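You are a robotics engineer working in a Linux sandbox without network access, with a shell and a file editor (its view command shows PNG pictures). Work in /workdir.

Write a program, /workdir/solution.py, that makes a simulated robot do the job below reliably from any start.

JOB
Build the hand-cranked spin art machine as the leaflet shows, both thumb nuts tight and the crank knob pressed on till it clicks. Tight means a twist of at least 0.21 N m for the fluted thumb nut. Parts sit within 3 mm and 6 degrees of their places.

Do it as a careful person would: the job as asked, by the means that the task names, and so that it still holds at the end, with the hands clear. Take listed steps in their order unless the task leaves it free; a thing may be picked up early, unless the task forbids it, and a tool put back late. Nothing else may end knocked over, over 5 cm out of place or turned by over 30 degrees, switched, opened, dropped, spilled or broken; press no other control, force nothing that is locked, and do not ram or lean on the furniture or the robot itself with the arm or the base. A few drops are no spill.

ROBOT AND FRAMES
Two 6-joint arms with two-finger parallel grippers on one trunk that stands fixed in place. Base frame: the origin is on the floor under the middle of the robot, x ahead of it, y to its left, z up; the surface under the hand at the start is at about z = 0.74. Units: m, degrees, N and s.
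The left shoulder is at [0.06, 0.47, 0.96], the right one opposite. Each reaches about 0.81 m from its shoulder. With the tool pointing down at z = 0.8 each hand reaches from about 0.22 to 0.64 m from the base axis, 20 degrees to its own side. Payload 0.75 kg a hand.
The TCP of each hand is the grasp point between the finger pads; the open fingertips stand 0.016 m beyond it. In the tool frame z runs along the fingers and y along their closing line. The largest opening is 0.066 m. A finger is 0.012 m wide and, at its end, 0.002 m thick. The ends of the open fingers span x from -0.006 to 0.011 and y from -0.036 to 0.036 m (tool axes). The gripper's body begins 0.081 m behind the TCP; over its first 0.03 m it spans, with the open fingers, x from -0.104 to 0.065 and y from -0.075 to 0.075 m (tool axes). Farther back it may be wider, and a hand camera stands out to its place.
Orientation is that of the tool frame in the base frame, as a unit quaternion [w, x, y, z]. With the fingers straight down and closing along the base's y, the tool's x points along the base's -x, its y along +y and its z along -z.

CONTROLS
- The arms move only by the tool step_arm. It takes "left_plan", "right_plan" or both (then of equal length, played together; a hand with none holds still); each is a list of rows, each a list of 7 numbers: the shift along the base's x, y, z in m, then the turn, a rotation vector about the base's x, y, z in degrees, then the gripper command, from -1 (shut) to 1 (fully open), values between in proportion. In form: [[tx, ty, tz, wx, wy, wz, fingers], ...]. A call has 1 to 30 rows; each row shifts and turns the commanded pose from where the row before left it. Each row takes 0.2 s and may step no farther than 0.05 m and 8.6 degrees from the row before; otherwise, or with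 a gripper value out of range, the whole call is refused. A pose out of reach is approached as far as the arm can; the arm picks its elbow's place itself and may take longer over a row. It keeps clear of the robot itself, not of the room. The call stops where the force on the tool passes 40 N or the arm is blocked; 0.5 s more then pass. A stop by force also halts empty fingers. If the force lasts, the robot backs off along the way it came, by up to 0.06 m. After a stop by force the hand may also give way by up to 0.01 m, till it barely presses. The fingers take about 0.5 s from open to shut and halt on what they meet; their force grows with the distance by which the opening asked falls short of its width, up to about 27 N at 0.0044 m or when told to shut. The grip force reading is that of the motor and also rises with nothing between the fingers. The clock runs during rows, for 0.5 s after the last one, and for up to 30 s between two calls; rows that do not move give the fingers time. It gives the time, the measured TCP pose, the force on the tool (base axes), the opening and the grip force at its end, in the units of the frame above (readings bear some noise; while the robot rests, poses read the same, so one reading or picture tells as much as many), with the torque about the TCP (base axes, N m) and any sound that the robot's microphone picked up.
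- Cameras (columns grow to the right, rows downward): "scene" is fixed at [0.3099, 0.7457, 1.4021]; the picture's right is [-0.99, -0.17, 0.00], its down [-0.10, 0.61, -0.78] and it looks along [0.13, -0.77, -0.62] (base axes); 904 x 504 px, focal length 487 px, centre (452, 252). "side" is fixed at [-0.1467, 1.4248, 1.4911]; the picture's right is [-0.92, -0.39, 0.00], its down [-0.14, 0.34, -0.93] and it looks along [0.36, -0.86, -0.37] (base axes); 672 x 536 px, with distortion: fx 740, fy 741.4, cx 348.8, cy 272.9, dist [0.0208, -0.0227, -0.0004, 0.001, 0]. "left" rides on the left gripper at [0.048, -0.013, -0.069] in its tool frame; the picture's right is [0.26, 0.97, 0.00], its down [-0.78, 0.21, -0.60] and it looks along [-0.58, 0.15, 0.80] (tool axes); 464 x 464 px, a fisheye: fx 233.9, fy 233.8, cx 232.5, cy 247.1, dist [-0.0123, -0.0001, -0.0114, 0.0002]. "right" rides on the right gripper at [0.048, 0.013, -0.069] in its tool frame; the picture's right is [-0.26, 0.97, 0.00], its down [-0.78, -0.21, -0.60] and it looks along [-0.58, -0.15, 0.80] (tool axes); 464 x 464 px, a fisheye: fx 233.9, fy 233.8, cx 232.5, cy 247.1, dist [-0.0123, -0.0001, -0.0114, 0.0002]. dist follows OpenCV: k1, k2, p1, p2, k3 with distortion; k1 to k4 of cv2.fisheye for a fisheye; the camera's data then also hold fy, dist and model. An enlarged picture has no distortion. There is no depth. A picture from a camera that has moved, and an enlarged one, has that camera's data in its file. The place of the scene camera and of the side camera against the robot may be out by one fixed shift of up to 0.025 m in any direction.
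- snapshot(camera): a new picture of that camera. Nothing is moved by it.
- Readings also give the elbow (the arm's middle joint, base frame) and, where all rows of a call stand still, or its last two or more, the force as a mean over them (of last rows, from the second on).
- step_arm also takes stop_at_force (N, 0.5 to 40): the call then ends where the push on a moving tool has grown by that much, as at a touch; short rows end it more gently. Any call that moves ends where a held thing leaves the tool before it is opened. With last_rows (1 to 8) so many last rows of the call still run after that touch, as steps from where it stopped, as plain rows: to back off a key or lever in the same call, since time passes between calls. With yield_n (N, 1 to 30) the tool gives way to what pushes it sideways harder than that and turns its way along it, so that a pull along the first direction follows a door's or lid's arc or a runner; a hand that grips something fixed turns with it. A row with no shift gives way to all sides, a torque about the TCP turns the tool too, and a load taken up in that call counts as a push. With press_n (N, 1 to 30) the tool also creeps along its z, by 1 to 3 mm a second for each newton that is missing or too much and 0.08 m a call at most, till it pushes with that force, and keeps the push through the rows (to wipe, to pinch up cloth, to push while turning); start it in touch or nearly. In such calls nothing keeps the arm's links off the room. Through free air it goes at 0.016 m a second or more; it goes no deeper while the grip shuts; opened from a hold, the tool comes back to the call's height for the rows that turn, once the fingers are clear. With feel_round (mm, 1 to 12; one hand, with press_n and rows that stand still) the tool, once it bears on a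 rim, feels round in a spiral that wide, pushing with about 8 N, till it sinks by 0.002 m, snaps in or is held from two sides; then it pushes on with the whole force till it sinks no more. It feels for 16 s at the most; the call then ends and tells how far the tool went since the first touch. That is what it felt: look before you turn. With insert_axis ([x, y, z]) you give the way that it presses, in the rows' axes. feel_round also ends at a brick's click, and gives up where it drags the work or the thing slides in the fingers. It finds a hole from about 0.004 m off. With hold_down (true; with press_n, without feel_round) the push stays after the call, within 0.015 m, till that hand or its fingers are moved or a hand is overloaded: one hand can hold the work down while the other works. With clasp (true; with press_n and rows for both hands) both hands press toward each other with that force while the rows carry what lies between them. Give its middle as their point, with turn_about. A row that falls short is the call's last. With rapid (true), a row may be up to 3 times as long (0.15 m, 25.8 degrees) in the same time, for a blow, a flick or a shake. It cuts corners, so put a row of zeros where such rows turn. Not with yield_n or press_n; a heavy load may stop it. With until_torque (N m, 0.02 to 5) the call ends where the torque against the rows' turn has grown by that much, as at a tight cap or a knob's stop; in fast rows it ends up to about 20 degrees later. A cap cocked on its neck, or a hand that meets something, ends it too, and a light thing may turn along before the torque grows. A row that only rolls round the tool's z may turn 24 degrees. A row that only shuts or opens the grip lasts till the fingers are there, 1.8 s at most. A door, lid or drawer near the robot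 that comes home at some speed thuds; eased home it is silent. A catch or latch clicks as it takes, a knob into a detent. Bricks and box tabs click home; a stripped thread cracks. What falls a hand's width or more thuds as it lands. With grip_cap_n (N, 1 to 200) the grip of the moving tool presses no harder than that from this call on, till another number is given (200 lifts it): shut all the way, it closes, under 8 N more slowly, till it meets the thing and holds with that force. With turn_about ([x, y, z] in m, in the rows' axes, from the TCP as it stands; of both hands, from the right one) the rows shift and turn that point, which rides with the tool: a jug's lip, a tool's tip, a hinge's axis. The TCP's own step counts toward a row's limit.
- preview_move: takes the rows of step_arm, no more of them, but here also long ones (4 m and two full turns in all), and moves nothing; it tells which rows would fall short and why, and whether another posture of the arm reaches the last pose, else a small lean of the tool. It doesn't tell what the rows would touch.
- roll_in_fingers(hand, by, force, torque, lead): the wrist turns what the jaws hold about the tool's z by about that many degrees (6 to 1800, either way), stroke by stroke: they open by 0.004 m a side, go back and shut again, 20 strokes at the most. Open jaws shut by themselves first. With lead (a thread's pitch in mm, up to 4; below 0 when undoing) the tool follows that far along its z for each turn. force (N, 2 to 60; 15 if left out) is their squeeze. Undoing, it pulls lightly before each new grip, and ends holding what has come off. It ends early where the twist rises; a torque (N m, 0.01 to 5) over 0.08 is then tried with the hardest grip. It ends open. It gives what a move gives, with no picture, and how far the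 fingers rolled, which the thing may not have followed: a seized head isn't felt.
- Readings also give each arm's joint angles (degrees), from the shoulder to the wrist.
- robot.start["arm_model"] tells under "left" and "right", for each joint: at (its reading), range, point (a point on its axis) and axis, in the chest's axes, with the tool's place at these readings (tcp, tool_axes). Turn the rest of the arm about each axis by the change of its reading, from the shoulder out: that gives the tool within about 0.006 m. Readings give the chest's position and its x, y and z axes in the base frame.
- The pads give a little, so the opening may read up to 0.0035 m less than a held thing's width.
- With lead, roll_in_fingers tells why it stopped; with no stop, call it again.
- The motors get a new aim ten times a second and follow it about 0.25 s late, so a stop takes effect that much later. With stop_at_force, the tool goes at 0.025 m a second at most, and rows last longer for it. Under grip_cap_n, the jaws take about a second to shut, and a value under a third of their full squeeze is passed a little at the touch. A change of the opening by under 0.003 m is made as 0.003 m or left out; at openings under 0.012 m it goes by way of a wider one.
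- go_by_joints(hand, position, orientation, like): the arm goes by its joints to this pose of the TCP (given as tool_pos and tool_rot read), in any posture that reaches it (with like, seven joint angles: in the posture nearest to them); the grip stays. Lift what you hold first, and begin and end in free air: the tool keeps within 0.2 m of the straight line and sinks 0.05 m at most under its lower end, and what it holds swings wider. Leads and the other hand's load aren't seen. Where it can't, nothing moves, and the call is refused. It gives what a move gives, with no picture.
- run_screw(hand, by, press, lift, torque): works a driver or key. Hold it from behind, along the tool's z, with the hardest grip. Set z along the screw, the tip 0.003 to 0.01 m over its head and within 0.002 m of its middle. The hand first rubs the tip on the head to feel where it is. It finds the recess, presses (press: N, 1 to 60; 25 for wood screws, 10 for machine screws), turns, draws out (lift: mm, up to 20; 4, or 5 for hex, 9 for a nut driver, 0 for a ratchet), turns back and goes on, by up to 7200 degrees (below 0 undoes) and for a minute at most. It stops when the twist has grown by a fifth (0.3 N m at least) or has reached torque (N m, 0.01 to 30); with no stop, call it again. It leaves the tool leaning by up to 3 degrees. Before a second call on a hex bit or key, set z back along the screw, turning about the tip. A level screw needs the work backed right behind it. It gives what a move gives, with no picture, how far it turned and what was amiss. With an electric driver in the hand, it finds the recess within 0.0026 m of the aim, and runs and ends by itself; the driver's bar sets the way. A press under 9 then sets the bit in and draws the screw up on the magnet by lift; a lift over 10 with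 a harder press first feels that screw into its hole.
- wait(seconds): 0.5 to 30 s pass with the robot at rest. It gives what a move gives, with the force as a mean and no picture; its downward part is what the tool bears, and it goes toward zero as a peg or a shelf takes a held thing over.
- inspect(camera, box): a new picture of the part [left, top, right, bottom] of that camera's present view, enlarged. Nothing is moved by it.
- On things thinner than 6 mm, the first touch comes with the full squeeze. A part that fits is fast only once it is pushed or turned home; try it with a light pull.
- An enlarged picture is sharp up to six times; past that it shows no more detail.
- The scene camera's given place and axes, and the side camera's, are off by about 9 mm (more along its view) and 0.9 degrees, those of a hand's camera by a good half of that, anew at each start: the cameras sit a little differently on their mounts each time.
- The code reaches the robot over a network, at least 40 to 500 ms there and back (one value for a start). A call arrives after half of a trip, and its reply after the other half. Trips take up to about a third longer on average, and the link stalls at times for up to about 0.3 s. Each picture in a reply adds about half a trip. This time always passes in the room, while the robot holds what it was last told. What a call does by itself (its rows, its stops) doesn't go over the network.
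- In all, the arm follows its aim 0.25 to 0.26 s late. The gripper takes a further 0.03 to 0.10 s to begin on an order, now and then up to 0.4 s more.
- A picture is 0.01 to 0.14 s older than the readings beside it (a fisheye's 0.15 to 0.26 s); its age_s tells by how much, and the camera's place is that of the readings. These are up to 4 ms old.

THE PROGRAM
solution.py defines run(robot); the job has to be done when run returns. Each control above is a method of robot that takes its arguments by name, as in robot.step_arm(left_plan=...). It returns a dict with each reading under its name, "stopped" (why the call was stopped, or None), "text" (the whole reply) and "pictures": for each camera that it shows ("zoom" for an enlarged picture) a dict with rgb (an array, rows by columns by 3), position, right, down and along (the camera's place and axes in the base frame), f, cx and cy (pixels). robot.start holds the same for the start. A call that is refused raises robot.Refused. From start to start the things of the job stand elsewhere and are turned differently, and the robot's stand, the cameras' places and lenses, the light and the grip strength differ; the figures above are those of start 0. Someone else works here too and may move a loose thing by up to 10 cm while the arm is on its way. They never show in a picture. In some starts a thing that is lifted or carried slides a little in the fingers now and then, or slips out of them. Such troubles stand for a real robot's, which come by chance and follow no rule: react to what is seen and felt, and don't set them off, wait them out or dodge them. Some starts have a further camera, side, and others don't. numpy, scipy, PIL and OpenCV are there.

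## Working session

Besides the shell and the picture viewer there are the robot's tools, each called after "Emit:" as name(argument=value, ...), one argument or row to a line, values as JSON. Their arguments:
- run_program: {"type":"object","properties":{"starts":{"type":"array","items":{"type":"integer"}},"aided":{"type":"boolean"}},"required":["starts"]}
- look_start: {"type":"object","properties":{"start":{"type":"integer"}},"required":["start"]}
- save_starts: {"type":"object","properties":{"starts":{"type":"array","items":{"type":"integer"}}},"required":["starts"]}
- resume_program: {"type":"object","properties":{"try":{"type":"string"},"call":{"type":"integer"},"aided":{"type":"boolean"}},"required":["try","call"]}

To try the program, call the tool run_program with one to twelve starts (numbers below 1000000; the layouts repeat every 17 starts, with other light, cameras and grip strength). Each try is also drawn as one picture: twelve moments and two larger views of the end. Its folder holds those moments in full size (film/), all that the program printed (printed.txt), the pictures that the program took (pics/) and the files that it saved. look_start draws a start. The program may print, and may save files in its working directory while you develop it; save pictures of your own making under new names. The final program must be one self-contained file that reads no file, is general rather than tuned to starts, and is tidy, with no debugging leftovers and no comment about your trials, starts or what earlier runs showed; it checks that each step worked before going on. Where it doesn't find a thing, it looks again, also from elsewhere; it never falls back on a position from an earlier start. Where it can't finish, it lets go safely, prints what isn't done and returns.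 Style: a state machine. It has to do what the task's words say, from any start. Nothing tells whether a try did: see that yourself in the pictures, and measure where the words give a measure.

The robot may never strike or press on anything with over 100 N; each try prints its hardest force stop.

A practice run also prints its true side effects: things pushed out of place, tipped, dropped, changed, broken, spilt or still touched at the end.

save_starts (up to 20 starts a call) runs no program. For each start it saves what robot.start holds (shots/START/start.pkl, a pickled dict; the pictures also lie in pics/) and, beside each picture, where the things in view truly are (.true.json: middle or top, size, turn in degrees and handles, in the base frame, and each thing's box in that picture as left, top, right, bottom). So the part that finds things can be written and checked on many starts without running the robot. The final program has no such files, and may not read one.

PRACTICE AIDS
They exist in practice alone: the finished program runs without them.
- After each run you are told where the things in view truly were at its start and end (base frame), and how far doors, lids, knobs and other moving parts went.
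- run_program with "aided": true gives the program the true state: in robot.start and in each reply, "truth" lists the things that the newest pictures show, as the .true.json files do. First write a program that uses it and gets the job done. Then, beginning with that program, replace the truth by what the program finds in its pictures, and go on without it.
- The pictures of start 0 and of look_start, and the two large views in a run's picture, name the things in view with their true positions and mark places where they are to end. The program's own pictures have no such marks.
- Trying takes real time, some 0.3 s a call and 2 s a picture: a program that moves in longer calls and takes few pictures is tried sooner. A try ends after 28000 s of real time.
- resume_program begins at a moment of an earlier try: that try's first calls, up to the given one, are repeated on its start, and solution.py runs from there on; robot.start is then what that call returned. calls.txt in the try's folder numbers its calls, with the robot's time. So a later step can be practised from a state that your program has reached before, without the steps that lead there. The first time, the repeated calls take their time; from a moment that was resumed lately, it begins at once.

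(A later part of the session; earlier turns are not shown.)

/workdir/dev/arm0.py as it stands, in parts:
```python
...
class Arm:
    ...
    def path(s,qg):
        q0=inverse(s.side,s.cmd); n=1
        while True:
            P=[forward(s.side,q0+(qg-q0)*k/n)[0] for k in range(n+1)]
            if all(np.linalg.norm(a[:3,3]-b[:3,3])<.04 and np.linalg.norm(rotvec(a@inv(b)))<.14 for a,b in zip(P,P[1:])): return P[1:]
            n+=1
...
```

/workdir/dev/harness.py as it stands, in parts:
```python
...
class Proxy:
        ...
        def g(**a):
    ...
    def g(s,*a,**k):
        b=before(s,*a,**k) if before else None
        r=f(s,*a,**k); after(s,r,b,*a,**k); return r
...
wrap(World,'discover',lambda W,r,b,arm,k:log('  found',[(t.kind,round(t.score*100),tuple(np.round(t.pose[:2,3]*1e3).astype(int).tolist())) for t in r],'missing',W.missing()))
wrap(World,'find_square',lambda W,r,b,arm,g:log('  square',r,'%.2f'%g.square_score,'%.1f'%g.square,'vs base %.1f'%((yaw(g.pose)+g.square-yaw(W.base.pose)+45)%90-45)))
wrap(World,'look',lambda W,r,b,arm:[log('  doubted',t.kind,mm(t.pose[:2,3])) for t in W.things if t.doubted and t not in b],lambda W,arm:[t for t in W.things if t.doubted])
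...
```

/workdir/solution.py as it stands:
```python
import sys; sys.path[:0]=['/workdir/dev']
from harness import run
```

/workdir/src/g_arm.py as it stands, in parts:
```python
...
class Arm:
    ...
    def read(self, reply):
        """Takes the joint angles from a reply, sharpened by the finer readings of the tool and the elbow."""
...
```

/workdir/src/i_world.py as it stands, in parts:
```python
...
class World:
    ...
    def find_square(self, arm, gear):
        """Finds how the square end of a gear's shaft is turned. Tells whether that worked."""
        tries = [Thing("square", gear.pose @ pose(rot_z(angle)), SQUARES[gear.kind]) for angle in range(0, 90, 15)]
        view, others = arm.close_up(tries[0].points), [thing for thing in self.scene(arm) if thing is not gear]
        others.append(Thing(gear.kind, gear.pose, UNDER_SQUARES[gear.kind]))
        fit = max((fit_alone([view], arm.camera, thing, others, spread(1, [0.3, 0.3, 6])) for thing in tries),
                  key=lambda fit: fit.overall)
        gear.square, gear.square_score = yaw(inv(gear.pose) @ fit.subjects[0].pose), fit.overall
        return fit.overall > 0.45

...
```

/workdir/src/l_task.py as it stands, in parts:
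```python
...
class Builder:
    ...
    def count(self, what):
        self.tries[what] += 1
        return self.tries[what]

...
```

```bash
cd /workdir; cat src/a_geom.py src/g_arm.py src/j_space.py
```

```text
import collections
import contextlib
import copy
import functools

import numpy as np
import cv2
from scipy import ndimage, optimize, spatial


# ---------------------------------------------------------------- geometry

UP = np.array([0.0, 0.0, 1.0])


def unit(v):
    v = np.asarray(v, float)
    return v / max(np.linalg.norm(v), 1e-12)


def rot(vec):
    """Rotation matrix of a rotation vector in radians."""
    return cv2.Rodrigues(np.asarray(vec, float))[0]


def rotvec(R):
    w = np.array([R[2, 1] - R[1, 2], R[0, 2] - R[2, 0], R[1, 0] - R[0, 1]]) / 2
    s, c = np.linalg.norm(w), (np.trace(R[:3, :3]) - 1) / 2
    if c < -0.9:
        return cv2.Rodrigues(np.ascontiguousarray(R[:3, :3]))[0].ravel()
    return w * (np.arctan2(s, c) / s if s > 1e-12 else 1.0)


def rot_z(degrees):
    return rot([0, 0, np.radians(degrees)])


def pose(R=None, p=(0, 0, 0)):
    T = np.eye(4)
    if R is not None:
        T[:3, :3] = R
    T[:3, 3] = p
    return T


def shift(x=0.0, y=0.0, z=0.0):
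    return pose(None, (x, y, z))


def inv(T):
    return pose(T[:3, :3].T, -T[:3, :3].T @ T[:3, 3])


def twisted(T, twist):
    """A pose shifted and turned about its own origin, both in the outer frame's axes."""
    return pose(rot(twist[3:]) @ T[:3, :3], T[:3, 3] + twist[:3])


def difference(goal, T):
    """The twist that takes a pose to the goal."""
    return np.r_[goal[:3, 3] - T[:3, 3], rotvec(goal[:3, :3] @ T[:3, :3].T)]


def raised(T, height):
    return shift(z=height) @ T


def swung(T, degrees, point):
    """A pose turned about the upright axis through a point."""
    return pose(rot_z(degrees), point) @ shift(*-point) @ T


def wrapped(angle, period):
    return (angle + period / 2) % period - period / 2


def tilt(T):
    return np.degrees(np.arccos(np.clip(T[2, 2], -1, 1)))


def yaw(T):
    return np.degrees(np.arctan2(T[1, 0], T[0, 0]))


def apply(T, points):
    return np.asarray(points, float) @ T[:3, :3].T + T[:3, 3]


def quat_matrix(q):
    w, x, y, z = unit(q)
    return np.array([[1 - 2 * (y * y + z * z), 2 * (x * y - w * z), 2 * (x * z + w * y)],
                     [2 * (x * y + w * z), 1 - 2 * (x * x + z * z), 2 * (y * z - w * x)],
                     [2 * (x * z - w * y), 2 * (y * z + w * x), 1 - 2 * (x * x + y * y)]])


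def matrix_quat(R):
    vec = rotvec(R)
    angle = np.linalg.norm(vec)
    return np.r_[np.cos(angle / 2), np.sin(angle / 2) * unit(vec)]
from f_belief import *


# ---------------------------------------------------------------- one arm: its calibration, its moves and its camera

OPEN, TIP, PAD = 0.066, 0.016, np.array([0.0007, 0.0, 0.012])


class Setback(Exception):
    """A step did not work out."""


class Stopped(Setback):
    """The robot cut a move short."""


class Arm:
    """Works in true hand poses. Its error is made of joint offsets, the stand's twist, the hand's twist and a drift."""

    OFFSETS, STAND, WRIST, DRIFT = slice(0, 6), slice(6, 12), slice(12, 18), slice(18, 24)
    SPREAD = np.r_[1.2, 0.8, 1.0, 3.5, 2.5, 3.5, np.diag(spread([1.5, 1.5, 3], 0.15)), np.diag(spread(1, 0.3)),
                   np.diag(spread(0.7, 0.15))]
    FINGER_FRAME = shift(0.0027, 0, -0.0015)
    DEAD_BAND = np.array([0.12, 0.8, 0.36, 0.08, 0.2, 0.17])
    JITTER = np.array([0.04, 0.06, 0.1, 0.05, 0.08, 0.06])

    def __init__(self, robot, side, belief):
        self.robot, self.side, self.belief = robot, side, belief
        self.error = np.zeros(len(self.SPREAD))
        belief.reset(self, np.diag(self.SPREAD))
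        self.lead = np.outer([-1, 1], self.DEAD_BAND)
        self.way = np.zeros(6)
        self.asked, self.held, self.grasp = OPEN, None, None
        self.parked, self.clicked, self.astray = False, False, True
        self.read(robot.start)
        self.aim = forward(side, self.q - self.sag(self.q))[0]
        self.looked_at = self.q
        self.view, self.white = View(robot.start["pictures"][side]), None
        self.mount = inv(forward(side, self.q)[0]) @ self.view.given

    # -- calibration

    def correct(self, change):
        self.error += change

    def frames(self):
        stand = twisted(shift(*shoulder(self.side)), self.error[self.STAND]) @ shift(*-shoulder(self.side))
        return stand, twisted(self.FINGER_FRAME, self.error[self.WRIST] + self.error[self.DRIFT])

    def hand_at(self, q):
        stand, wrist = self.frames()
        return stand @ forward(self.side, q + self.error[self.OFFSETS])[0] @ wrist

    def joints_for(self, hands):
        stand, wrist = self.frames()
        return inverse(self.side, inv(stand) @ hands @ inv(wrist)) - self.error[self.OFFSETS]

    def reach(self, hands):
        """From the shoulder to the wrist."""
        stand, wrist = self.frames()
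        return (inv(stand) @ hands @ inv(wrist) @ shift(z=-HAND))[..., :3, 3] - shoulder(self.side)

    @property
    def hand(self):
        return self.hand_at(self.q)

    @property
    def camera(self):
        return self.hand @ self.mount

    def sensitivity(self, point):
        """The twist about a point that rides on the hand, for each part of the error."""
        hand, points, axes = forward(self.side, self.q + self.error[self.OFFSETS])

        def turns(about, pivots):
            return np.vstack([np.cross(about, point - pivots).T, about.T])

        def frame(about, pivot):
            return np.hstack([np.vstack([about.T, np.zeros((3, 3))]), turns(about, pivot)])
        wrist = frame(hand[:3, :3].T, hand[:3, 3])
        return np.hstack([np.radians(turns(axes, points)), frame(np.eye(3), shoulder(self.side)), wrist, wrist])

    def calibrate_mount(self):
        """Finds the camera's true place on the hand from the open fingers. Tells whether that worked."""
        self.white = None
        views = [self.picture(), self.picture([132, 110, 332, 310])]
        hand = pose(tool_rotation(0), (0, 0, 1))
        things, camera = hand_things(hand, OPEN), hand @ self.mount
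        for used, mm, degrees in ((views[:1], 6, 0.5), (views, 1.5, 0.3)):
            fit = Fit(used, camera, things[:2], things, np.vstack([spread(mm, degrees), np.zeros((12, 6))]), rounds=5)
            camera = fit.camera
        if fit.overall > 0.6:
            self.mount = inv(hand) @ camera
        return fit.overall > 0.6

    # -- readings and pictures

    def read(self, reply):
        """Takes the joint angles from a reply, sharpened by the finer readings of the tool and the elbow."""
        side = self.side
        q = np.delete(reply[side + "_joint angles"], 2).astype(float)
        tool, points, axes = forward(side, q)
        elbow = np.radians(np.cross(axes, points[2] - points).T) * [1, 1, 0, 0, 0, 0]
        off = difference(pose(quat_matrix(reply[side + "_tool_rot"]), reply[side + "_tool_pos"]), tool)
        weight = 1 / np.repeat([0.035, 0.035, 1e-4, 7e-4, 3e-4], 3)
        self.q = q + np.linalg.lstsq(np.vstack([np.eye(6), jacobian(side, q), elbow]) * weight[:, None],
                                     np.r_[np.zeros(6), off, reply[side + "_elbow"] - points[2]] * weight, rcond=None)[0]
        self.opening, self.force, self.moment = (np.array(reply[f"{side}_{name}"]) for name in ("opening", "force", "moment"))
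        self.clicked |= any(word in reply["text"].partition("heard")[2] for word in ("click", "snap"))
        self.reply = reply

    def rest(self, seconds=0.5):
        self.read(self.robot.wait(seconds=seconds))

    def picture(self, box=None):
        travel = np.linalg.norm(self.q - self.looked_at)
        kept = np.ones(len(self.error))
        kept[self.DRIFT] = np.exp(-travel / 30)
        self.belief.fade(self, kept, np.diag(self.SPREAD * np.sqrt(1 - kept ** 2)))
        self.error, self.looked_at = self.error * kept, self.q
        if box is None:
            self.view = View(self.robot.snapshot(camera=self.side)["pictures"][self.side], self.white)
            self.white = self.view.white
            return self.view
        return View(self.robot.inspect(camera=self.side, box=[int(x) for x in box])["pictures"]["zoom"], self.white)

    def pixels(self, points):
        return self.view.project(apply(inv(self.camera), np.atleast_2d(points)))

    def close_up(self, points, margin=10):
        """An enlarged picture of the part of the view that shows these points."""
        pixels = np.clip(self.pixels(points), 0, self.view.size)
        half = np.clip(np.ptp(pixels, axis=0).max() / 2 + margin, 40, 120)
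        middle = np.clip((pixels.min(0) + pixels.max(0)) / 2, half, self.view.size - half)
        return self.picture([*middle - half, *middle + half])

    def own_things(self):
        """What of the hand and its load may hide things."""
        hand = self.hand
        if self.held:
            self.held.pose = hand @ inv(self.grasp)
        return hand_things(hand, self.opening + 0.001 * bool(self.held)) + [self.held] * bool(self.held)

    # -- moves

    @staticmethod
    def sag(q):
        upper, fore = np.sin(np.radians(q[1] + 11)), np.sin(np.radians(q[1] + q[2]))
        return np.array([0, 0.8 * upper + 0.53 * fore, 0.45 * fore, 0, 0, 0])

    def take_aim(self):
        """Once track of the commanded pose is lost, sets it outright to where the hand is."""
        if self.astray:
            self.lead, self.way = np.outer([-1, 1], self.DEAD_BAND), np.zeros(6)
            aim = self.command(np.maximum(self.q, (-180, -180, 30, -180, -180, -180)))
            self.read(self.robot.go_by_joints(hand=self.side, position=aim[:3, 3].tolist(),
                                              orientation=matrix_quat(aim[:3, :3]).tolist(),
                                              like=np.insert(self.q, 2, 0).tolist()))
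            self.aim, self.astray = aim, False

    def send(self, aims, **options):
        """Commands these poses in turn, one a row."""
        rows = []
        for aim in aims:
            step = difference(aim, self.aim)
            parts = int(max(np.linalg.norm(step[:3]) / 0.049, np.linalg.norm(step[3:]) / np.radians(8.5))) + 1
            rows += [np.r_[step[:3], np.degrees(step[3:])] / parts] * parts
            self.aim = aim
        if not self.play(rows, **options):
            raise Stopped("the arm does not get there")

    def play(self, rows, **options):
        """Plays shifts and turns with the opening that is asked. Tells whether no row fell short."""
        rows = np.c_[rows, np.full(len(rows), 2 * self.asked / OPEN - 1)]
        for first in range(0, len(rows), 30):
            reply = self.robot.step_arm(**{self.side + "_plan": rows[first:first + 30].tolist()}, **options)
            self.read(reply)
            if reply["stopped"] or "out of reach" in reply["text"]:
                self.aim, self.way, self.astray = forward(self.side, self.q)[0], np.zeros(6), True
                if reply["stopped"]:
                    raise Stopped(reply["stopped"])
                return False
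        return True

    def command(self, q):
        """The pose to ask for so that the joints come to rest at these angles."""
        lead = self.lead.mean(0) + self.way * (self.lead[1] - self.lead[0]) / 2
        return forward(self.side, q - self.sag(q) + lead)[0]

    def follow(self, path, free=True, **options):
        """Goes through joint angles, leading each joint by its dead band. Moves in free air teach it the bands."""
        aims, last = [], self.q
        for q in path:
            moving = np.abs(q - last) > 0.02
            self.way = np.where(moving, np.sign(q - last), self.way * 0.5)
            aims.append(self.command(q))
            last = np.where(moving, q, last)
        # The robot leaves out very small turns; a slight roll and its undoing make it take the last pose in full.
        roll = pose(rot_z(0.6 * SIDES[self.side] * (1 if self.way[5] > 0 else -1)))
        self.send(aims[:-1] + [aims[-1] @ roll, aims[-1]], **options)
        if free and np.linalg.norm(self.reach(self.hand)) < 0.592:
            miss = np.clip(self.q - path[-1], -1, 1) * (np.abs(self.way) > 0.9)
            self.lead -= miss * np.where(np.outer([-1, 1], self.way) > 0, 0.5, 0.3)
            middle, band = self.lead.mean(0), (self.lead[1] - self.lead[0]) / 2
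            self.lead = middle + np.outer([-1, 1], np.clip(band, 0.5 * self.DEAD_BAND, 1.6 * self.DEAD_BAND))
            self.astray |= np.abs(middle).max() > 1.2

    def glide(self, hands, pace=0.035, **options):
        """Goes through hand poses that lie close together, at about this pace a row, easing in and out."""
        steps = np.array([difference(b, a) for a, b in zip(hands, hands[1:])])
        effort = np.maximum(np.linalg.norm(steps[:, :3], axis=1) / pace, np.linalg.norm(steps[:, 3:], axis=1) / 0.125)
        done = np.r_[0, np.cumsum(effort + 1e-6)]
        count = int(np.ceil(done[-1] + min(done[-1], 1.5)))
        speed = np.minimum(np.minimum(np.arange(count) + 1.5, count - np.arange(count)), 2.5)
        joints = self.joints_for(np.array(hands))
        stops = np.cumsum(speed) / speed.sum() * done[-1]
        self.follow(np.array([np.interp(stops, done, joints[:, j]) for j in range(6)]).T, **options)

    def line(self, goal, pace=0.02, **options):
        self.glide(straight(self.hand, goal), pace, **options)

    def miss(self, goal, point):
        """The twist that takes a point of the hand to where the goal puts it."""
        return difference(goal @ shift(*point), self.hand @ shift(*point))

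    def nudge(self, goal, point, lever=0.06, **options):
        """One small move toward the goal. Only joints that help are moved, and they are spared a change of direction."""
        weight = np.array([1, 1, 0.5, lever, lever, lever])
        off = self.miss(goal, point) * weight
        J = self.sensitivity(apply(self.hand, point))[:, self.OFFSETS] * weight[:, None]
        offers = []
        for used in (np.arange(1, 64)[:, None] >> np.arange(6)) & 1 > 0:
            change = np.zeros(6)
            change[used] = np.linalg.solve(J[:, used].T @ J[:, used] + 5e-8 * np.eye(used.sum()), J[:, used].T @ off)
            jitter = used * np.where(change * self.way > 0, self.JITTER, self.JITTER + 0.15 * self.DEAD_BAND)
            offers.append((np.sum((off - J @ change) ** 2) + np.sum((J * jitter) ** 2) + 5e-8 * change @ change, change))
        self.follow([self.q + min(offers, key=lambda offer: offer[0])[1]], **options)

    def home_in(self, goal, point, within=0.0005, lever=0.06, tries=6, **options):
        """Nudges the hand till a point of it is where the goal puts it. Gives what is left."""
        for attempt in range(tries + 1):
            off = np.linalg.norm(self.miss(goal, point) * [1, 1, 0.5, lever, lever, lever])
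            if off < within or attempt == tries:
                return off
            self.nudge(goal, point, lever, **options)

    @property
    def rolled(self):
        """How far the hand is turned about its own axis."""
        return -SIDES[self.side] * self.q[5]

    @property
    def twist(self):
        """The torque that the hand exerts about its own axis."""
        return -self.moment @ self.hand[:3, 2]

    def roll(self, degrees, pace, **options):
        """Turns the hand about its own axis, which takes the last joint alone."""
        count = int(abs(degrees) / pace) + 1
        self.aim = self.aim @ pose(rot_z(degrees))
        self.play([np.r_[0, 0, 0, self.aim[:3, 2] * degrees / count]] * count, **options)

    def grip(self, opening):
        self.asked = float(np.clip(opening, 0, OPEN))
        self.play(np.zeros((1, 6)))


def straight(start, goal):
    step = difference(goal, start)
    count = int(max(np.linalg.norm(step[:3]) / 0.01, np.linalg.norm(step[3:]) / 0.06)) + 1
    return [twisted(start, step * k / count) for k in range(count + 1)]
from i_world import *


# ---------------------------------------------------------------- room for the hand

CELL, MAP_LOW, MAP_SIZE = 0.002, np.array([-0.1, -1.0]), np.array([600, 1000])
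MARGINS = ((0.002, 0.0), (0.004, 0.001), (0.01, 0.005), (0.024, 0.022))
LEAST, FINE, FAIR, WIDE = range(4)
MAX_REACH, FULL_REACH = 0.595, 0.601


def skin(corners, spacing):
    """Points spread over the surface of a convex body."""
    hull = Hull(corners)
    low, high = hull.corners.min(0), hull.corners.max(0)
    points = np.mgrid[tuple(slice(a, b, complex(0, np.ceil((b - a) / spacing) + 1)) for a, b in zip(low, high))].reshape(3, -1).T
    points = points[np.abs(hull.faces(points).max(1)) < 0.55 * spacing]
    for _ in range(3):
        points = points - hull.faces(points).max(1)[:, None] * hull.normal(points)
    return np.vstack([points, hull.corners])


def prism(outline, half_width):
    return [(x, y, z) for x, z in outline for y in (-half_width, half_width)]


BODY_POINTS = np.vstack([
    skin(prism([(-27, -67), (-27, -100), (30, -100), (30, -67)], 76), 0.01),
    skin(prism([(-103, -93), (-62, -111), (-76, -143), (-118, -124)], 24), 0.012),
    skin(prism([(-27, -105), (-65, -112), (-76, -143), (-27, -135)], 14), 0.014),
    skin(prism([(27, -62), (52, -58), (68, -72), (55, -92), (27, -92)], 26), 0.01),
    skin(prism([(-30, -100), (32, -100), (32, -225), (-30, -225)], 40), 0.025)])
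TIP_POINTS = skin(FINGERS[1].solids[0].body.corners * 1e3, 0.0035)
KNUCKLE_POINTS = np.vstack([skin(solid.body.corners * 1e3, 0.01) for solid in FINGERS[1].solids[1:]])


def hand_points(opening):
    """Points on the hand, and which of them belong to the fingers' tips."""
    tips, knuckles = (np.vstack([(points + (0, opening / 2, 0)) * (1, side, 1) for side in (-1, 1)])
                      for points in (TIP_POINTS, KNUCKLE_POINTS))
    points = np.vstack([tips, knuckles, BODY_POINTS])
    return points, np.arange(len(points)) < len(tips)


def footprint(thing):
    """The cells of the map that lie under a thing, and its height over them."""
    low, high = (np.clip(np.rint((corner[:2] - MAP_LOW) / CELL).astype(int) + more, 0, MAP_SIZE)
                 for corner, more in ((thing.points.min(0), -2), (thing.points.max(0), 3)))
    cells = np.s_[low[0]:high[0], low[1]:high[1]]
    ground = np.c_[np.mgrid[cells].reshape(2, -1).T * CELL + MAP_LOW, np.full(np.prod(high - low), TABLE_Z)]
    eye = thing.middle + 200 * UP
    rays = (ground - eye) / np.linalg.norm(ground - eye, axis=1, keepdims=True)
    return cells, (eye[2] + rays[:, 2] * cast([thing], eye, rays)[0]).reshape(high - low)


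class Space:
    """The height of all that is in the way, with each of the margins."""

    def __init__(self, world, *without):
        height = np.full(MAP_SIZE, TABLE_Z - 0.0005, np.float32)
        for thing in world.things:
            if thing not in without:
                cells, top = footprint(thing)
                height[cells] = np.maximum(height[cells], top)
        if world.base:
            x, y = ((world.base.pose[:2, 3] + (TABLE_HIGH[0], TABLE_LOW[1] - 0.02) - MAP_LOW) / CELL).astype(int)
            height[x:], height[:, :max(y, 0)] = 2.0, 2.0
        self.heights = np.array([cv2.dilate(height, disc(int(np.ceil(wide / CELL)))) + high for wide, high in MARGINS])

    def intrusion(self, poses, points, margin):
        """For each pose and point: how far it lies under the height with that margin."""
        at = np.float32(poses[:, :3, :3]) @ np.float32(points.T) + np.float32(poses[:, :3, 3:])
        x, y = (np.clip(((at[:, k] - np.float32(MAP_LOW[k])) / np.float32(CELL) + 0.5).astype(np.int32), 0, MAP_SIZE[k] - 1)
                for k in (0, 1))
        return self.heights[margin, x, y] - at[:, 2]

    def crowding(self, hands, opening):
        """A cost for each hand pose: infinite where it touches something, small where it comes close."""
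        points, tips = hand_points(opening)
        cost = np.full(len(hands), np.inf)
        for part in np.array_split(np.arange(len(hands)), len(hands) // 200 + 1):
            part = part[self.intrusion(hands[part], points, FINE - tips).max(1) < 0]
            tight, close = (self.intrusion(hands[part], points, margin - tips) for margin in (FAIR, WIDE))
            cost[part] = np.clip(close[:, ~tips].max(1) / 0.02, 0, 1) + 0.5 * np.clip(close[:, tips].max(1) / 0.01 - 0.5, 0, 1) \
                + 2 * np.clip(tight.max(1) / 0.005, 0, 1) + np.minimum((tight > 0).sum(1) / 4, 2)
        return cost

    def route(self, arm, goal):
        """Hand poses from here to the goal that rise over all in between."""
        start, end = arm.q, arm.joints_for(goal)
        count = int(np.abs(end - start).max() / 2) + 2
        hands = np.array([arm.hand_at(q) for q in np.linspace(start, end, count)])
        points = hand_points(arm.opening)[0]
        if arm.held:
            points = np.vstack([points, apply(inv(arm.grasp), arm.held.shape.points)])
        lift = np.clip(self.intrusion(hands, points, WIDE).max(1), 0, 0.3)
        way = np.r_[0, np.cumsum([np.linalg.norm(difference(b, a) * (1, 1, 0, 0.1, 0.1, 0.1)) for a, b in zip(hands, hands[1:])])]
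        level = hands[:, 2, 3] + lift
        lift = (level - 0.5 * np.maximum(np.abs(way[:, None] - way) - 0.02, 0)).max(1) - hands[:, 2, 3]
        over = [raised(hand, height) for hand, height in zip(hands, lift)]
        return [within_reach(arm, hand) for hand in straight(hands[0], over[0])[:-1] + over + straight(over[-1], goal)[1:]]


def within_reach(arm, hand):
    """The pose, drawn level toward the shoulder as far as the arm's length demands."""
    out = arm.reach(hand)
    excess = np.linalg.norm(out[:2]) - np.sqrt(max(FULL_REACH ** 2 - out[2] ** 2, 0.01))
    return shift(*-unit(out[:2]) * max(excess, 0)) @ hand
```

```bash
cd /workdir; cat src/d_parts.py; head -20 src/b_kin.py src/c_solids.py src/e_vision.py src/f_belief.py | grep -n import; cat dev/lg.py; cat dev/q1.py
```

```text
from c_solids import *


# ---------------------------------------------------------------- the kit's parts and the hand (mm)

PLATE_TOP, PIN_TOP, STUD_TOP, HOLDER_TOP = 16, 50, 75, 30.3
SPINDLE_X, MIDDLE_X, CRANK_X, STUD_X, HOLDER_Y = -56, 12, 85, 158, 50
BUSH_FOOT, GEAR_FOOT, BRIDGE_FOOT, BRIDGE_TOP, RING_FOOT = 17, 25, 57, 65, 43.6
CRANK_THROW, KNOB_TOP = 38, 35.4


def teeth(colour, count, z0, z1, root, tip):
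    corners = [(r, side * width / 2, z) for r, width in ((root - 0.6, 5.4), (tip, 1.2)) for side in (-1, 1)
               for z in (z0 + 2, z1 - 2)] + [(r, 0, z) for r in (root - 0.6, tip) for z in (z0, z1)]
    return [Solid(colour, Hull(np.array(corners) @ rot_z(360 * k / count).T)) for k in range(count)]


def square_end(colour, z0, z1):
    return [Solid(colour, block(z0, z1 - 1.6, 11, 11)), Solid(colour, block(z1 - 1.6, z1, 11, 11, taper=1.6))]


def spacer(colour, radius, height, bore):
    return turned(colour, [(0, radius - 0.5), (0.5, radius), (height - 0.5, radius), (height, radius - 0.5)],
                  [(0, bore + 1), (1, bore), (height - 1, bore), (height, bore + 1)])


def base_solids():
    solids = [Solid("slate", block(3, PLATE_TOP - 0.7, 360, 143.6)),
              Solid("slate", block(PLATE_TOP - 0.7, PLATE_TOP, 360, 143.6, taper=0.7))]
    for colour, y in (("teal", HOLDER_Y), ("pink", -HOLDER_Y)):
        solids += turned(colour, [(PLATE_TOP, 20.5), (HOLDER_TOP - 0.9, 20.5), (HOLDER_TOP, 19.6)],
                         [(PLATE_TOP, 15.6), (HOLDER_TOP - 0.9, 15.6), (HOLDER_TOP, 16.5)], (-STUD_X, y))
    for x in (-STUD_X, STUD_X):
        solids += turned("steel", [(PLATE_TOP, 4), (STUD_TOP - 1.5, 4), (STUD_TOP, 2.8)], at=(x, 0))
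    for x in (SPINDLE_X, MIDDLE_X, CRANK_X):
        solids += turned("steel", [(PLATE_TOP, 3), (PIN_TOP - 1.3, 3), (PIN_TOP, 1.7)], at=(x, 0))
    return solids


def bridge_solids():
    holes = [Cone(0, 8, r, at=(x, 0)) for x, r in ((-STUD_X, 4.7), (STUD_X, 4.7), (SPINDLE_X, 8.7), (CRANK_X, 8.7))]
    boss = turned("white", [(8, 14), (18.5, 14), (20, 12.5)], [(8, 8.7), (20, 8.7)], (SPINDLE_X, 0))
    return [Solid("white", block(0, 8, 352.4, 45.2), *holes), *boss]


def nut_solids():
    lobe = [(x, side * y, z) for x, y, z in ((12, 5, 6), (12, 5, 19.8), (15.4, 1.8, 7.3), (15.4, 1.8, 18.5),
                                             (14.2, 1.8, 6), (14.2, 1.8, 19.8)) for side in (-1, 1)]
    return [Solid("black", Cone(0, 6, 8.9), Cone(0, 6, 4)), Solid("black", Cone(6, 19.8, 13.5), Cone(6, 19.8, 6)),
            Solid("brass", Cone(6, 19.8, 6), Cone(6, 19.8, 3.9)),
            *[Solid("black", Hull(np.array(lobe) @ rot_z(45 * k).T)) for k in range(8)]]


def bottle_solids(colour):
    return turned(colour, [(0, 14), (1, 14.9), (56, 14.9), (64, 9.2)]) + \
        turned("white", [(64, 9.4), (74.5, 9.4), (76, 4), (88, 2.5)])


def cradle_solids():
    solids = [Solid("purple", Cone(0, 13, 17)), Solid("purple", block(13, 17, 109.8, 57.4))]
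    for end in (-1, 1):
        solids.append(Solid("purple", block(17, 24, 3.6, 57.4, (end * 53.1, 0))))
        solids += [Solid("purple", block(17, 24, 33, 2.4, (end * 34.8, side * 27.5))) for side in (-1, 1)]
    return solids


def crank_arm_solids():
    return [Solid("orange", Cone(0, 13.6, 13.85), block(0, 13.6, 11.7, 11.7)),
            Solid("orange", block(0, 9.7, CRANK_THROW - 7, 17.6, (CRANK_THROW / 2 + 3.5, 0))),
            Solid("orange", Cone(0, 9.7, 8.8, at=(CRANK_THROW, 0))),
            *turned("steel", [(9.7, 3.95), (26.8, 3.95), (27.8, 3)], at=(CRANK_THROW, 0))]


def finger_solids(side):
    knuckle = [(12.65, 3.8, -20), (12.85, 17.75, -20), (-16.6, 3.35, -20), (-17, 14, -20)]
    tip = [(x, y, 16) for x in (5.7, -4.3) for y in (0, 1.65)]
    upper = [(17, 4, -38), (16.5, 24, -36), (-30, 6.5, -54), (-29, 26, -54), (-20, 6, -72), (-20, 26, -72),
             (15, 7, -72), (15, 26, -72)]
    bulge = [(x, y, z) for x, z, inner in ((15, -36, 4), (21, -39, 4.5), (24.5, -44, 5), (24.5, -52, 6), (17, -59, 7))
             for y in (inner, 26)]
    mirror = np.array([1, side, 1])
    return [Solid("black", Hull((tip + knuckle) * mirror)), Solid(None, Hull((knuckle + upper) * mirror)),
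            Solid(None, Hull(bulge * mirror))]


SHAPES = {name: Shape(solids) for name, solids in {
    "base": base_solids(),
    "bush": spacer("brass", 9.95, 8, 3.4),
    "pillar": spacer("steel", 9, 41, 4.35),
    "crank gear": turned("orange", [(0, 51.9), (8, 51.9), (8, 10.85), (30.8, 10.85), (30.8, 7.9), (41.5, 7.9)])
    + [Solid(None, Cone(41.5, 54, 7.7))] + teeth("orange", 44, 0, 8, 51.9, 57.5),
    "double gear": turned("green", [(9, 46.95), (17, 46.95), (17, 10.9), (31, 10.9)], [(9, 3.2), (31, 3.2)])
    + [Solid(None, Cone(0, 9, 20))] + teeth("green", 40, 9, 17, 46.95, 52.5),
    "spindle gear": turned("yellow", [(0, 12.8), (9, 12.8), (9, 14.4), (17, 14.4), (17, 10.95), (30.7, 10.95),
                                      (30.7, 7.95), (57.3, 7.95)])
    + [Solid(None, Cone(57.3, 70, 7.7))] + teeth("yellow", 14, 9, 17, 14.4, 20.1),
    "bridge": bridge_solids(),
    "nut": nut_solids(),
    "teal bottle": bottle_solids("teal"),
    "pink bottle": bottle_solids("pink"),
    "bowl": turned("blue", [(0, 81.9), (51, 81.9), (52, 80.9)], [(0, 14.6), (6.5, 14.6), (6.5, 78.3), (52, 78.3)])
    + turned("blue", [(6.5, 18.2), (11.7, 18.2)], [(6.5, 14.6), (11.7, 14.6)]),
    "cradle": cradle_solids(),
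    "canvas": [Solid("white", block(0, 15.3, 99.7, 49.6)), Solid("white", block(15.3, 16, 99.7, 49.6, taper=0.7))],
    "ring": turned("red", [(0, 86.7), (12.5, 86.7), (16, 82.8)], [(0, 83), (8.4, 83), (8.4, 67), (16, 67)]),
    "crank arm": crank_arm_solids(),
    "knob": turned("black", [(0, 10.8), (18, 10.8), (26.6, 12.4), (30, 12.25), (32.3, 11), (34.2, 8.6), (KNOB_TOP, 5)], [(0, 4), (18, 4)]),
    "leaflet": [Solid("paper", Hull([(x, 0.5 * up + 0.87 * back, 4 + 0.87 * up - 0.5 * back)
                                     for x in (-210, 210) for up in (0, 297) for back in (0, 3)]))],
}.items()}
SQUARES = {"crank gear": Shape(square_end("orange", 41.5, 54)), "spindle gear": Shape(square_end("yellow", 57.3, 70))}
UNDER_SQUARES = {kind: Shape([solid for solid in SHAPES[kind].solids if solid.colour]) for kind in SQUARES}
FINGERS = {side: Shape(finger_solids(side)) for side in (-1, 1)}
PALM = Shape([Solid(None, block(-125, -70, 50, 150, (-5, 0)))])
2:from a_geom import *
24:from b_kin import *
46:from d_parts import *
68:from e_vision import *
"""lg.py RUNGLOB [-v from to]: compact view of logs"""
import sys,glob,re,os
a=sys.argv[1:]
for f in sorted(glob.glob('/workdir/runs/%s*/log.txt'%a[0])):
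    L=open(f).read().split('\n')
    if len(a)>1:
        lo,hi=int(a[1]),int(a[2])
        for l in L:
            m=re.match(r'(\d+) ',l)
            if l and (not m or lo<=int(m[1])<=hi) and (len(a)<4 or re.search(a[3],l)): print(re.sub(r' +',' ',re.sub(r'^(\d+) \d+s',r'\1',l)).replace('[ ','[').replace('-0. ','0 ').replace(' 0. ',' 0 ')[:int(os.environ.get('W',200))])
        continue
    out=[]; last=None
    for l in L:
        m=re.match(r'(\d+) (\d+)s (.*)',l)
        if not m:
            if l.strip(): out.append('\n   '+l[:200])
            continue
        n,t,x=int(m[1]),int(m[2]),m[3].strip()
        if x.startswith('CHOOSE'):
            d=int(x.split()[1])
            if d!=last: out.append('|%d@%d'%(d,n)); last=d
        elif x.startswith(('SETBACK','REFUSED','CRASH','END')): out.append('\n   %d(%ds) %s\n  '%(n,t,x[:110]))
        elif x.startswith('twisted'): out.append('tw'+x[7:].replace(' True ',''))
        elif 'heard: snap' in x: out.append('snap')
        elif x.startswith('!') and 'torque grew' not in x: out.append('\n   %d %s\n  '%(n,x[:130]))
        elif x.startswith(('SEARCH','TOW','SET_DOWN','EASE','PUT_BACK','GIVE_UP')): out.append(x.split()[0].lower())
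        elif x.startswith('feed') and x.count('(')>9 and 'False' in x: out.append('feed%d@%d'%(x.count('('),n))
        elif x.startswith('hold False'): out.append('nohold@%d'%n)
    o=re.sub(r'\n\s*\n','\n',' '.join(out)).rstrip().replace('set_down','sd'); o=re.sub(r'(\|\d+@\d+ +)+(?=\|)','',o); print(f.split('/')[-2],o)
from harness import *
B,name=loadp('/workdir/runs/025_start0/ck/548.pkl')
W=B.world; W.setbacks=0
for t in W.things: print(t.kind,mm(t.pose[:3,3]),t.seat is not None,t.doubted, '%.0f'%yaw(t.pose))
p=W.loose('nut')[0]
P=Planner(W,p,*B.seats(p),0.025)
print({a.side:c.min() for a,c in P.picks.items()}, {a.side:c.min() for a,c in P.puts.items()})
for a in W.arms.values():
    g=P.grasps; up=g.held[:,2,2]<-0.999
    hands=(B.seats(p)[0][:,None]@g.held[up]).reshape(-1,4,4)
    print(a.side,np.linalg.norm(a.reach(hands),axis=1).min(),np.linalg.norm(a.reach(raised(hands,.025)),axis=1).min(), np.isfinite(strain(a,hands)).sum(), P.space.crowding(hands,0.044).min())
```

```bash
cd /workdir; cat > dev/build.py <<'EOF'
"""Concatenates src/*.py into one file. usage: build.py [out]"""
import glob,re,sys
HEAD='''"""Builds the hand-cranked spin art machine.

The hand cameras find the parts by fitting solid models to their edges, and the same fits calibrate the arms.
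A state machine (Builder, at the end) fetches one part after the other, feeds it onto its guide, and looks
whether it is in its seat before it goes on.
"""
'''
parts=[]
for f in sorted(glob.glob('/workdir/src/[a-z]_*.py')):
    s=open(f).read()
    s=re.sub(r'^from [a-z]_\w+ import \*\n+','',s,flags=re.M)
    parts.append(s.rstrip('\n')+'\n')
out=sys.argv[1] if len(sys.argv)>1 else '/workdir/solution.py'
open(out,'w').write(HEAD+'\n\n'.join(parts))
print(out,sum(p.count('\n') for p in parts),'lines')
EOF
cat > dev/usedev.sh <<'EOF'
#!/bin/sh
printf "import sys; sys.path[:0]=['/workdir/dev']\nfrom harness import run\n" > /workdir/solution.py
EOF
chmod +x dev/usedev.sh
python3 - <<'EOF'
import re
p='/workdir/src/i_world.py'; s=open(p).read()
s=s.replace("gear.square, gear.square_score = yaw(inv(gear.pose) @ fit.subjects[0].pose), fit.overall","gear.square = yaw(inv(gear.pose) @ fit.subjects[0].pose)")
open(p,'w').write(s)
p='/workdir/dev/harness.py'; s=open(p).read()
s=s.replace("'%.2f'%g.square_score,","")
open(p,'w').write(s)
EOF
grep -n square_score -r src dev/*.py; python3 dev/build.py; python3 -c "
import time; t=time.time(); import solution; print(time.time()-t)"; cat src/e_vision.py | sed -n 1,310p
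```

```text
/workdir/solution.py 2474 lines
0.6280629634857178
from d_parts import *


# ---------------------------------------------------------------- fitting shapes to the edges in pictures

TABLE_Z = 0.74
INDEPENDENT_EDGES = 20
HUES = {"orange": (25, 11), "yellow": (54, 11), "brass": (42, 14), "green": (135, 20), "teal": (175, 14),
        "blue": (213, 16), "purple": (275, 20), "pink": (338, 12), "red": (357, 10)}
GLOSSY = ("teal", "pink")
GREYS = {"table": 1.0, "white": 1.3, "paper": 1.6, "slate": 0.42, "black": 0.27, "steel": 0.0}
COLOURS = [None, *GREYS, *HUES]
SHADE = np.array([0.0, *GREYS.values(), *[0.0] * len(HUES)])


def hue_sat_value(rgb):
    hsv = cv2.cvtColor(rgb.astype(np.float32).reshape(-1, 1, 3), cv2.COLOR_RGB2HSV).reshape(rgb.shape)
    return hsv[..., 0], hsv[..., 1] * hsv[..., 2] / (hsv[..., 2] + 12), hsv[..., 2]


def likeness(colour, hue, sat):
    """How well hues and saturations suit a colour, from 0 to 1."""
    if colour in HUES:
        middle, width = HUES[colour]
        off = np.abs((hue - middle + 180) % 360 - 180) / width
        return np.clip(2 - off, 0, 1) * np.clip((sat - (0.07 if colour in GLOSSY else 0.17)) / 0.2, 0, 1)
    return np.clip((0.55 - sat) / 0.25, 0, 1)


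class View:
    """One picture with its lens, rid of its colour cast."""

    def __init__(self, picture, white=None):
        rgb = np.asarray(picture["rgb"], np.float32)
        if white is None:
            some = rgb[:len(rgb) // 2:3, ::3].reshape(-1, 3)
            _, sat, value = hue_sat_value(some)
            some = np.vstack([some[(sat < 0.3) & (value > 70) & (value < 245)], np.ones(3)])
            some = some[some.mean(1) >= np.percentile(some.mean(1), 60)]
            white = np.median(some / some.mean(1, keepdims=True), 0).astype(np.float32)
        self.rgb, self.white = rgb / white, white
        self.size = np.array(self.rgb.shape[1::-1])
        self.f = np.array([picture["f"], picture.get("fy", picture["f"])])
        self.middle = np.array([picture["cx"], picture["cy"]]) - 0.5
        u, _, vt = np.linalg.svd(np.array([picture["right"], picture["down"], picture["along"]]).T)
        self.given = pose(u @ vt, picture["position"])
        self.fisheye = picture.get("model") == "fisheye"
        self.angles = np.linspace(0, 1.45, 3000)
        if self.fisheye:
            self.radii = self.angles * np.polyval([*picture["dist"][::-1], 1], self.angles ** 2)

    def project(self, points):
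        if not self.fisheye:
            return points[:, :2] / np.maximum(points[:, 2:], 1e-4) * self.f + self.middle
        off = np.maximum(np.linalg.norm(points[:, :2], axis=1), 1e-9)
        radius = np.interp(np.arctan2(off, points[:, 2]), self.angles, self.radii)
        return points[:, :2] * (radius / off)[:, None] * self.f + self.middle

    def rays(self, pixels):
        flat = (np.asarray(pixels, float) - self.middle) / self.f
        radius = np.maximum(np.linalg.norm(flat, axis=1), 1e-9)
        angle = np.interp(radius, self.radii, self.angles) if self.fisheye else np.arctan(radius)
        return np.c_[flat * (np.sin(angle) / radius)[:, None], np.cos(angle)]

    def shows(self, pixels, margin=3.0):
        inside = ((pixels >= margin) & (pixels <= self.size - 1 - margin)).all(1)
        if self.fisheye:
            inside &= np.linalg.norm(pixels - self.middle, axis=1) < 1.05 * self.f[0] - margin
        return inside

    def sample(self, pixels):
        return cv2.remap(self.rgb, pixels.astype(np.float32), None, cv2.INTER_CUBIC, borderMode=cv2.BORDER_REPLICATE)


class Thing:
    def __init__(self, kind, at=None, shape=None):
        self.kind, self.shape, self.pose = kind, shape or SHAPES[kind], at
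        self.seat, self.home, self.doubted, self.score, self.square = None, None, False, 0.0, 0.0

    @property
    def middle(self):
        return apply(self.pose, self.shape.centre)

    @property
    def points(self):
        return apply(self.pose, self.shape.points)

    def correct(self, twist):
        self.pose = twisted(self.pose, twist)


def hand_things(hand, opening):
    """The fingers and the palm."""
    return [*(Thing("finger", hand @ shift(y=side * opening / 2), FINGERS[side]) for side in (-1, 1)),
            Thing("palm", hand, PALM)]


def cast(things, eye, rays):
    """For rays from the eye: the distance, colour number, normal and index of the thing that each meets first."""
    down = rays[:, 2] < -1e-3
    depth = np.where(down, (TABLE_Z - 0.0005 - eye[2]) / np.minimum(rays[:, 2], -1e-3), FAR)
    colour, normal, owner = down.astype(int), np.tile(UP, (len(rays), 1)), np.full(len(rays), -1)
    for k, thing in enumerate(things):
        R = thing.pose[:3, :3]
        near = near_sphere(eye, rays, apply(thing.pose, thing.shape.centre), thing.shape.radius)
        if not len(near):
            continue
        local_eye, local = (eye - thing.pose[:3, 3]) @ R, rays[near] @ R
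        for solid in thing.shape.solids:
            close = near_sphere(local_eye, local, solid.body.centre, solid.body.radius)
            if not len(close):
                continue
            met, t, normals = solid.hit(local_eye, local[close])
            index = near[close[met]]
            first = t < depth[index]
            index = index[first]
            depth[index], normal[index], owner[index] = t[first], normals[first] @ R.T, k
            colour[index] = COLOURS.index(solid.colour)
    return depth, colour, normal, owner


class Edges:
    """Points on the edges of some things that a view should show, with the colours on both sides."""

    def __init__(self, view, camera, subjects, things, spacing=5.0, most=260):
        self.view = view
        eye, back = camera[:3, 3], inv(camera)
        found = [np.zeros((0, 7))]
        for k, thing in enumerate(subjects):
            local_eye = apply(inv(thing.pose), eye)
            away = np.linalg.norm(thing.shape.centre - local_eye)
            step = max(spacing * away / view.f[0], thing.shape.radius / 50)
            outline = thing.shape.outline(local_eye, step)
            found.append(np.c_[apply(thing.pose, outline[:, :3]), outline[:, 3:] @ thing.pose[:3, :3].T,
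                               np.full(len(outline), k)])
        found = np.vstack(found)
        seen = apply(back, found[:, :3])
        found = found[view.shows(view.project(seen)) & (seen[:, 2] > 0.01)]
        to = found[:, :3] - eye
        away = np.linalg.norm(to, axis=1)
        found = found[cast(things, eye, to / away[:, None])[0] > away - 2e-4]
        pixels = view.project(apply(back, found[:, :3]))
        along = view.project(apply(back, found[:, :3] + 1e-4 * found[:, 3:6])) - pixels
        across = np.c_[-along[:, 1], along[:, 0]] / np.maximum(np.linalg.norm(along, axis=1), 1e-9)[:, None]
        probes = np.vstack([pixels + offset * across for offset in (-2.5, -0.1, 0.1, 2.5)])
        depth, colour, normal, _ = (x.reshape(4, len(found), *x.shape[1:])
                                    for x in cast(things, eye, view.rays(probes) @ camera[:3, :3].T))
        bends = (normal[:-1] * normal[1:]).sum(-1)
        jumps = np.abs(np.diff(depth, axis=0)) > 0.004
        plain = (colour[0] == colour[1]) & (colour[2] == colour[3]) & (colour > 0).all(0)
        border = colour[1] != colour[2]
        crease = ~border & ((bends[1] < 0.85) | jumps[1]) & (bends[0] > 0.8) & (bends[2] > 0.8)
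        shade = SHADE[colour[1:3]] * (0.72 + 0.28 * normal[1:3, :, 2])
        contrast = np.log((shade[1] + 1e-3) / (shade[0] + 1e-3)) * (shade > 0).all(0)
        faint = border & (shade > 0).all(0) & (np.abs(contrast) < 0.14)
        keep = []
        for k in range(len(subjects)):
            own = np.flatnonzero(plain & (border | crease) & ~faint & (found[:, 6] == k))
            keep.append(own[np.linspace(0, len(own) - 1, min(len(own), most)).astype(int)])
        keep = np.concatenate(keep)
        self.points, self.owner = found[keep, :3], found[keep, 6].astype(int)
        self.pixels, self.across = pixels[keep], across[keep]
        self.before, self.after, self.border = colour[1][keep], colour[2][keep], border[keep]
        self.rises = np.sign(contrast[keep]) * self.border
        self.cools = np.diff(colour[1:3, keep] == COLOURS.index("slate"), axis=0)[0] * -self.rises * \
            (SHADE[colour[1:3, keep]].max(0) >= 1)
        moved = [view.project(apply(back, self.points + 1e-5 * axis)) for axis in np.eye(3)]
        self.gain = np.stack([((m - self.pixels) * self.across).sum(1) / 1e-5 for m in moved], 1)
        self.slack = np.hypot(1.1, 0.00025 * np.linalg.norm(self.gain, axis=1))

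    def search(self, reach):
        """Looks across each edge. Gives how well each half-pixel step suits it, and the exact offsets."""
        steps = np.arange(-2 * int(reach) - 7, 2 * int(reach) + 8) / 2
        where = self.pixels[:, None] + steps[None, :, None] * self.across[:, None]
        beside = 0.8 * self.across[:, None, ::-1] * [1, -1]
        rgb = np.clip(sum(self.view.sample(where + k * beside) for k in (-1, 0, 1)) / 3, 0, 255)
        change = rgb[:, 2:] - rgb[:, :-2]
        light = change @ np.array([0.3, 0.59, 0.11], np.float32)
        slope = np.sqrt(light ** 2 + 0.15 * ((change - light[..., None]) ** 2).sum(-1))
        left, mid, right = slope[:, 3:-5], slope[:, 4:-4], slope[:, 5:-3]
        hue, sat, value = hue_sat_value(rgb)
        fits = []
        for colours, part in ((self.before, np.s_[1:-9]), (self.after, np.s_[9:-1])):
            fit = np.ones_like(mid)
            for c in np.unique(colours):
                rows = colours == c
                fit[rows] = likeness(COLOURS[c], hue[rows, part], sat[rows, part])
                if COLOURS[c] in GLOSSY:
                    fit[rows] = np.maximum(fit[rows], 0.5 * (sat[rows, part] < 0.25))
            fits.append(0.04 + 0.96 * fit)
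        ratio = np.log((value[:, 9:-1] + 8) / (value[:, 1:-9] + 8))
        order = np.where(self.rises[:, None] == 0, 1, np.clip(0.1 + self.rises[:, None] * ratio / 0.08, 0.04, 1))
        blue = np.log((rgb[..., 2] + 8) / (rgb[..., 0] + 8))
        cooler = np.clip(self.cools[:, None] * (blue[:, 9:-1] - blue[:, 1:-9]) / 0.06, 0.1, 1)
        order = np.where(self.cools[:, None] == 0, order, cooler * (0.6 + 0.4 * order))
        floor = np.where(self.border, 0.05, 0.025)[:, None] * value[:, 5:-5] + 1.5
        strength = mid ** 2 / (mid ** 2 + floor ** 2)
        strength = strength * np.minimum(1, (mid / np.maximum(ndimage.maximum_filter1d(mid, 13), 1e-6)) ** 2 * 1.5)
        shown = self.view.shows(where[:, 5:-5].reshape(-1, 2), 2).reshape(mid.shape)
        between = np.clip(0.25 * (left - right) / np.minimum(left - 2 * mid + right, -1e-6), -0.3, 0.3)
        return (mid >= left) * (mid > right) * shown * strength * fits[0] * fits[1] * order, steps[5:-5] + between


def spread(mm, degrees):
    """Standard deviations of a pose as a square root of its covariance."""
    return np.diag(np.r_[np.broadcast_to(mm, 3) / 1e3, np.radians(np.broadcast_to(degrees, 3))])


def rarity(edges, owner, count):
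    """Weights for edge points: the few that fix a direction count for more than the many along a straight edge."""
    points, gain = (np.vstack([getattr(e, name) for e in edges]) for name in ("points", "gain"))
    gain = gain / np.maximum(np.linalg.norm(gain, axis=1, keepdims=True), 1e-9)
    weight = np.ones(len(points))
    for k in range(count):
        own = owner == k
        if own.sum() > 12:
            arm = points[own] - points[own].mean(0)
            J = np.c_[gain[own], np.cross(arm, gain[own]) / np.sqrt((arm ** 2).sum(1).mean())]
            leverage = (J @ np.linalg.inv(J.T @ J + 0.01 * len(J) * np.eye(6)) * J).sum(1)
            weight[own] = np.minimum(leverage / leverage.mean(), 3)
    return weight


def vote(score, J, trust):
    """A coarse search along the directions in which the prediction is least sure. Gives the step and its grain."""
    u, s, vt = np.linalg.svd(J, full_matrices=False)
    sway = s / np.sqrt(len(J))
    count = int(min((sway > 1.0).sum(), 3))
    if count == 0:
        return np.zeros(J.shape[1]), 1.5
    grain = max(1.2, np.prod(5.2 * sway[:count]) ** (1 / count) / (17, 34, 17)[count - 1], *sway[count:count + 1] * 0.7)
    grids = [np.arange(-int(2.6 * w / grain), int(2.6 * w / grain) + 1) * grain / w for w in sway[:count]]
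    tries = np.stack(np.meshgrid(*grids), -1).reshape(-1, count)
    tries = tries[(tries ** 2).sum(1) <= 2.9 ** 2]
    rows = np.linspace(0, len(J) - 1, min(len(J), 300)).astype(int)
    wide = np.minimum(ndimage.gaussian_filter1d(score[rows], 2 * grain, mode="constant") * 5 * grain, 1)
    index = np.rint(2 * tries @ (u[rows, :count] * s[:count]).T + score.shape[1] // 2).astype(int)
    total = wide[np.arange(len(rows)), np.clip(index, 0, score.shape[1] - 1)] @ trust[rows] / trust[rows].sum()
    return tries[np.argmax(total - 0.004 * (tries ** 2).sum(1))] @ vt[:count], 1.3 * grain


class Fit:
    """Moves the camera and the subjects till their edges lie on those in the views, which share one camera pose.

    The root spans the twists that are deemed possible: six rows for the camera, then six for each subject.
    The riders are things that move with the camera."""

    def __init__(self, views, camera, subjects, things, root, rounds=4, start=0.0, riders=()):
        self.camera, self.subjects, self.root, self.sway = camera, subjects, root, 0.0
        self.value, self.covariance = np.zeros(root.shape[1]), np.eye(root.shape[1])
        self.support, self.count = np.zeros(len(subjects)), np.zeros(len(subjects))
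        self.advance(self.value + start)
        grain = 1.5
        for turn in range(rounds):
            scene = things + [Thing(rider.kind, self.camera @ inv(camera) @ rider.pose, rider.shape) for rider in riders]
            edges = [e for e in (Edges(view, self.camera, subjects, scene) for view in views) if len(e.points)]
            if sum(len(e.points) for e in edges) < 6:
                return
            J = np.vstack([self.columns(e) for e in edges]) @ root
            self.sway = np.percentile(np.linalg.norm(J, axis=1), 90)
            reach = 3 + 2 * grain if turn else np.clip(3 * self.sway, 5, 70)
            score, offset = (np.vstack(part) for part in zip(*(e.search(reach) for e in edges)))
            owner = np.concatenate([e.owner for e in edges])
            trust = np.concatenate([np.where(e.border, 1.0, 0.5) for e in edges]) * rarity(edges, owner, len(subjects))
            step = np.zeros(len(self.value))
            if not turn:
                step, grain = vote(score, J, trust)
            best = np.argsort(-score, axis=1)[:, :8]
            score, offset = np.take_along_axis(score, best, 1), np.take_along_axis(offset, best, 1)
            self.count = np.bincount(owner, trust, len(subjects))
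            share = trust * np.minimum(INDEPENDENT_EDGES / self.count[owner], 1)
            for width in np.geomspace(grain, max(grain / 2.5, 0.6), 8):
                miss = offset - (J @ step)[:, None]
                near = score * np.exp(-0.5 * (miss / width) ** 2)
                weight = near / (near.sum(1, keepdims=True) + 0.15) * share[:, None] / (0.5 + 0.4 * width) ** 2
                information = J.T @ (J * weight.sum(1)[:, None]) + np.eye(len(step))
                step += np.linalg.solve(information, J.T @ (weight * miss).sum(1) - self.value - step)
            self.advance(step)
            self.covariance = np.linalg.inv(information)
            slack = np.concatenate([e.slack for e in edges])[:, None]
            match = np.minimum((score * np.exp(-0.5 * ((offset - (J @ step)[:, None]) / slack) ** 2)).max(1) * 2, 1)
            self.support = np.bincount(owner, match * trust, len(subjects)) / np.maximum(self.count, 1)
            moved = np.sqrt(np.mean((J @ step) ** 2))
            if moved < 0.4 and grain < 1.6:
                return
            grain = max(grain / 2, 1.0, min(moved / 4, 4))

    @property
    def overall(self):
        return self.support @ self.count / max(self.count.sum(), 20)

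    def columns(self, edges):
        """How far each edge point moves across its edge for each twist."""
        J = np.zeros((len(edges.points), len(self.subjects) + 1, 6))
        origins = np.array([thing.pose[:3, 3] for thing in self.subjects])[edges.owner]
        J[:, 0] = -np.c_[edges.gain, np.cross(edges.points - self.camera[:3, 3], edges.gain)]
        J[np.arange(len(J)), edges.owner + 1] = np.c_[edges.gain, np.cross(edges.points - origins, edges.gain)]
        return J.reshape(len(J), -1)

    def advance(self, step):
        self.value += step
        twists = (self.root @ step).reshape(-1, 6)
        self.camera = twisted(self.camera, twists[0])
        for thing, twist in zip(self.subjects, twists[1:]):
            thing.correct(twist)


def fit_alone(views, camera, thing, things, root, rounds=4):
    """Fits one thing from a known camera pose."""
    return Fit(views, camera, [thing], [thing, *(t for t in things if t is not thing)], np.vstack([0 * root, root]), rounds)grep: src/__pycache__/i_world.cpython-313.pyc: binary file matches
```

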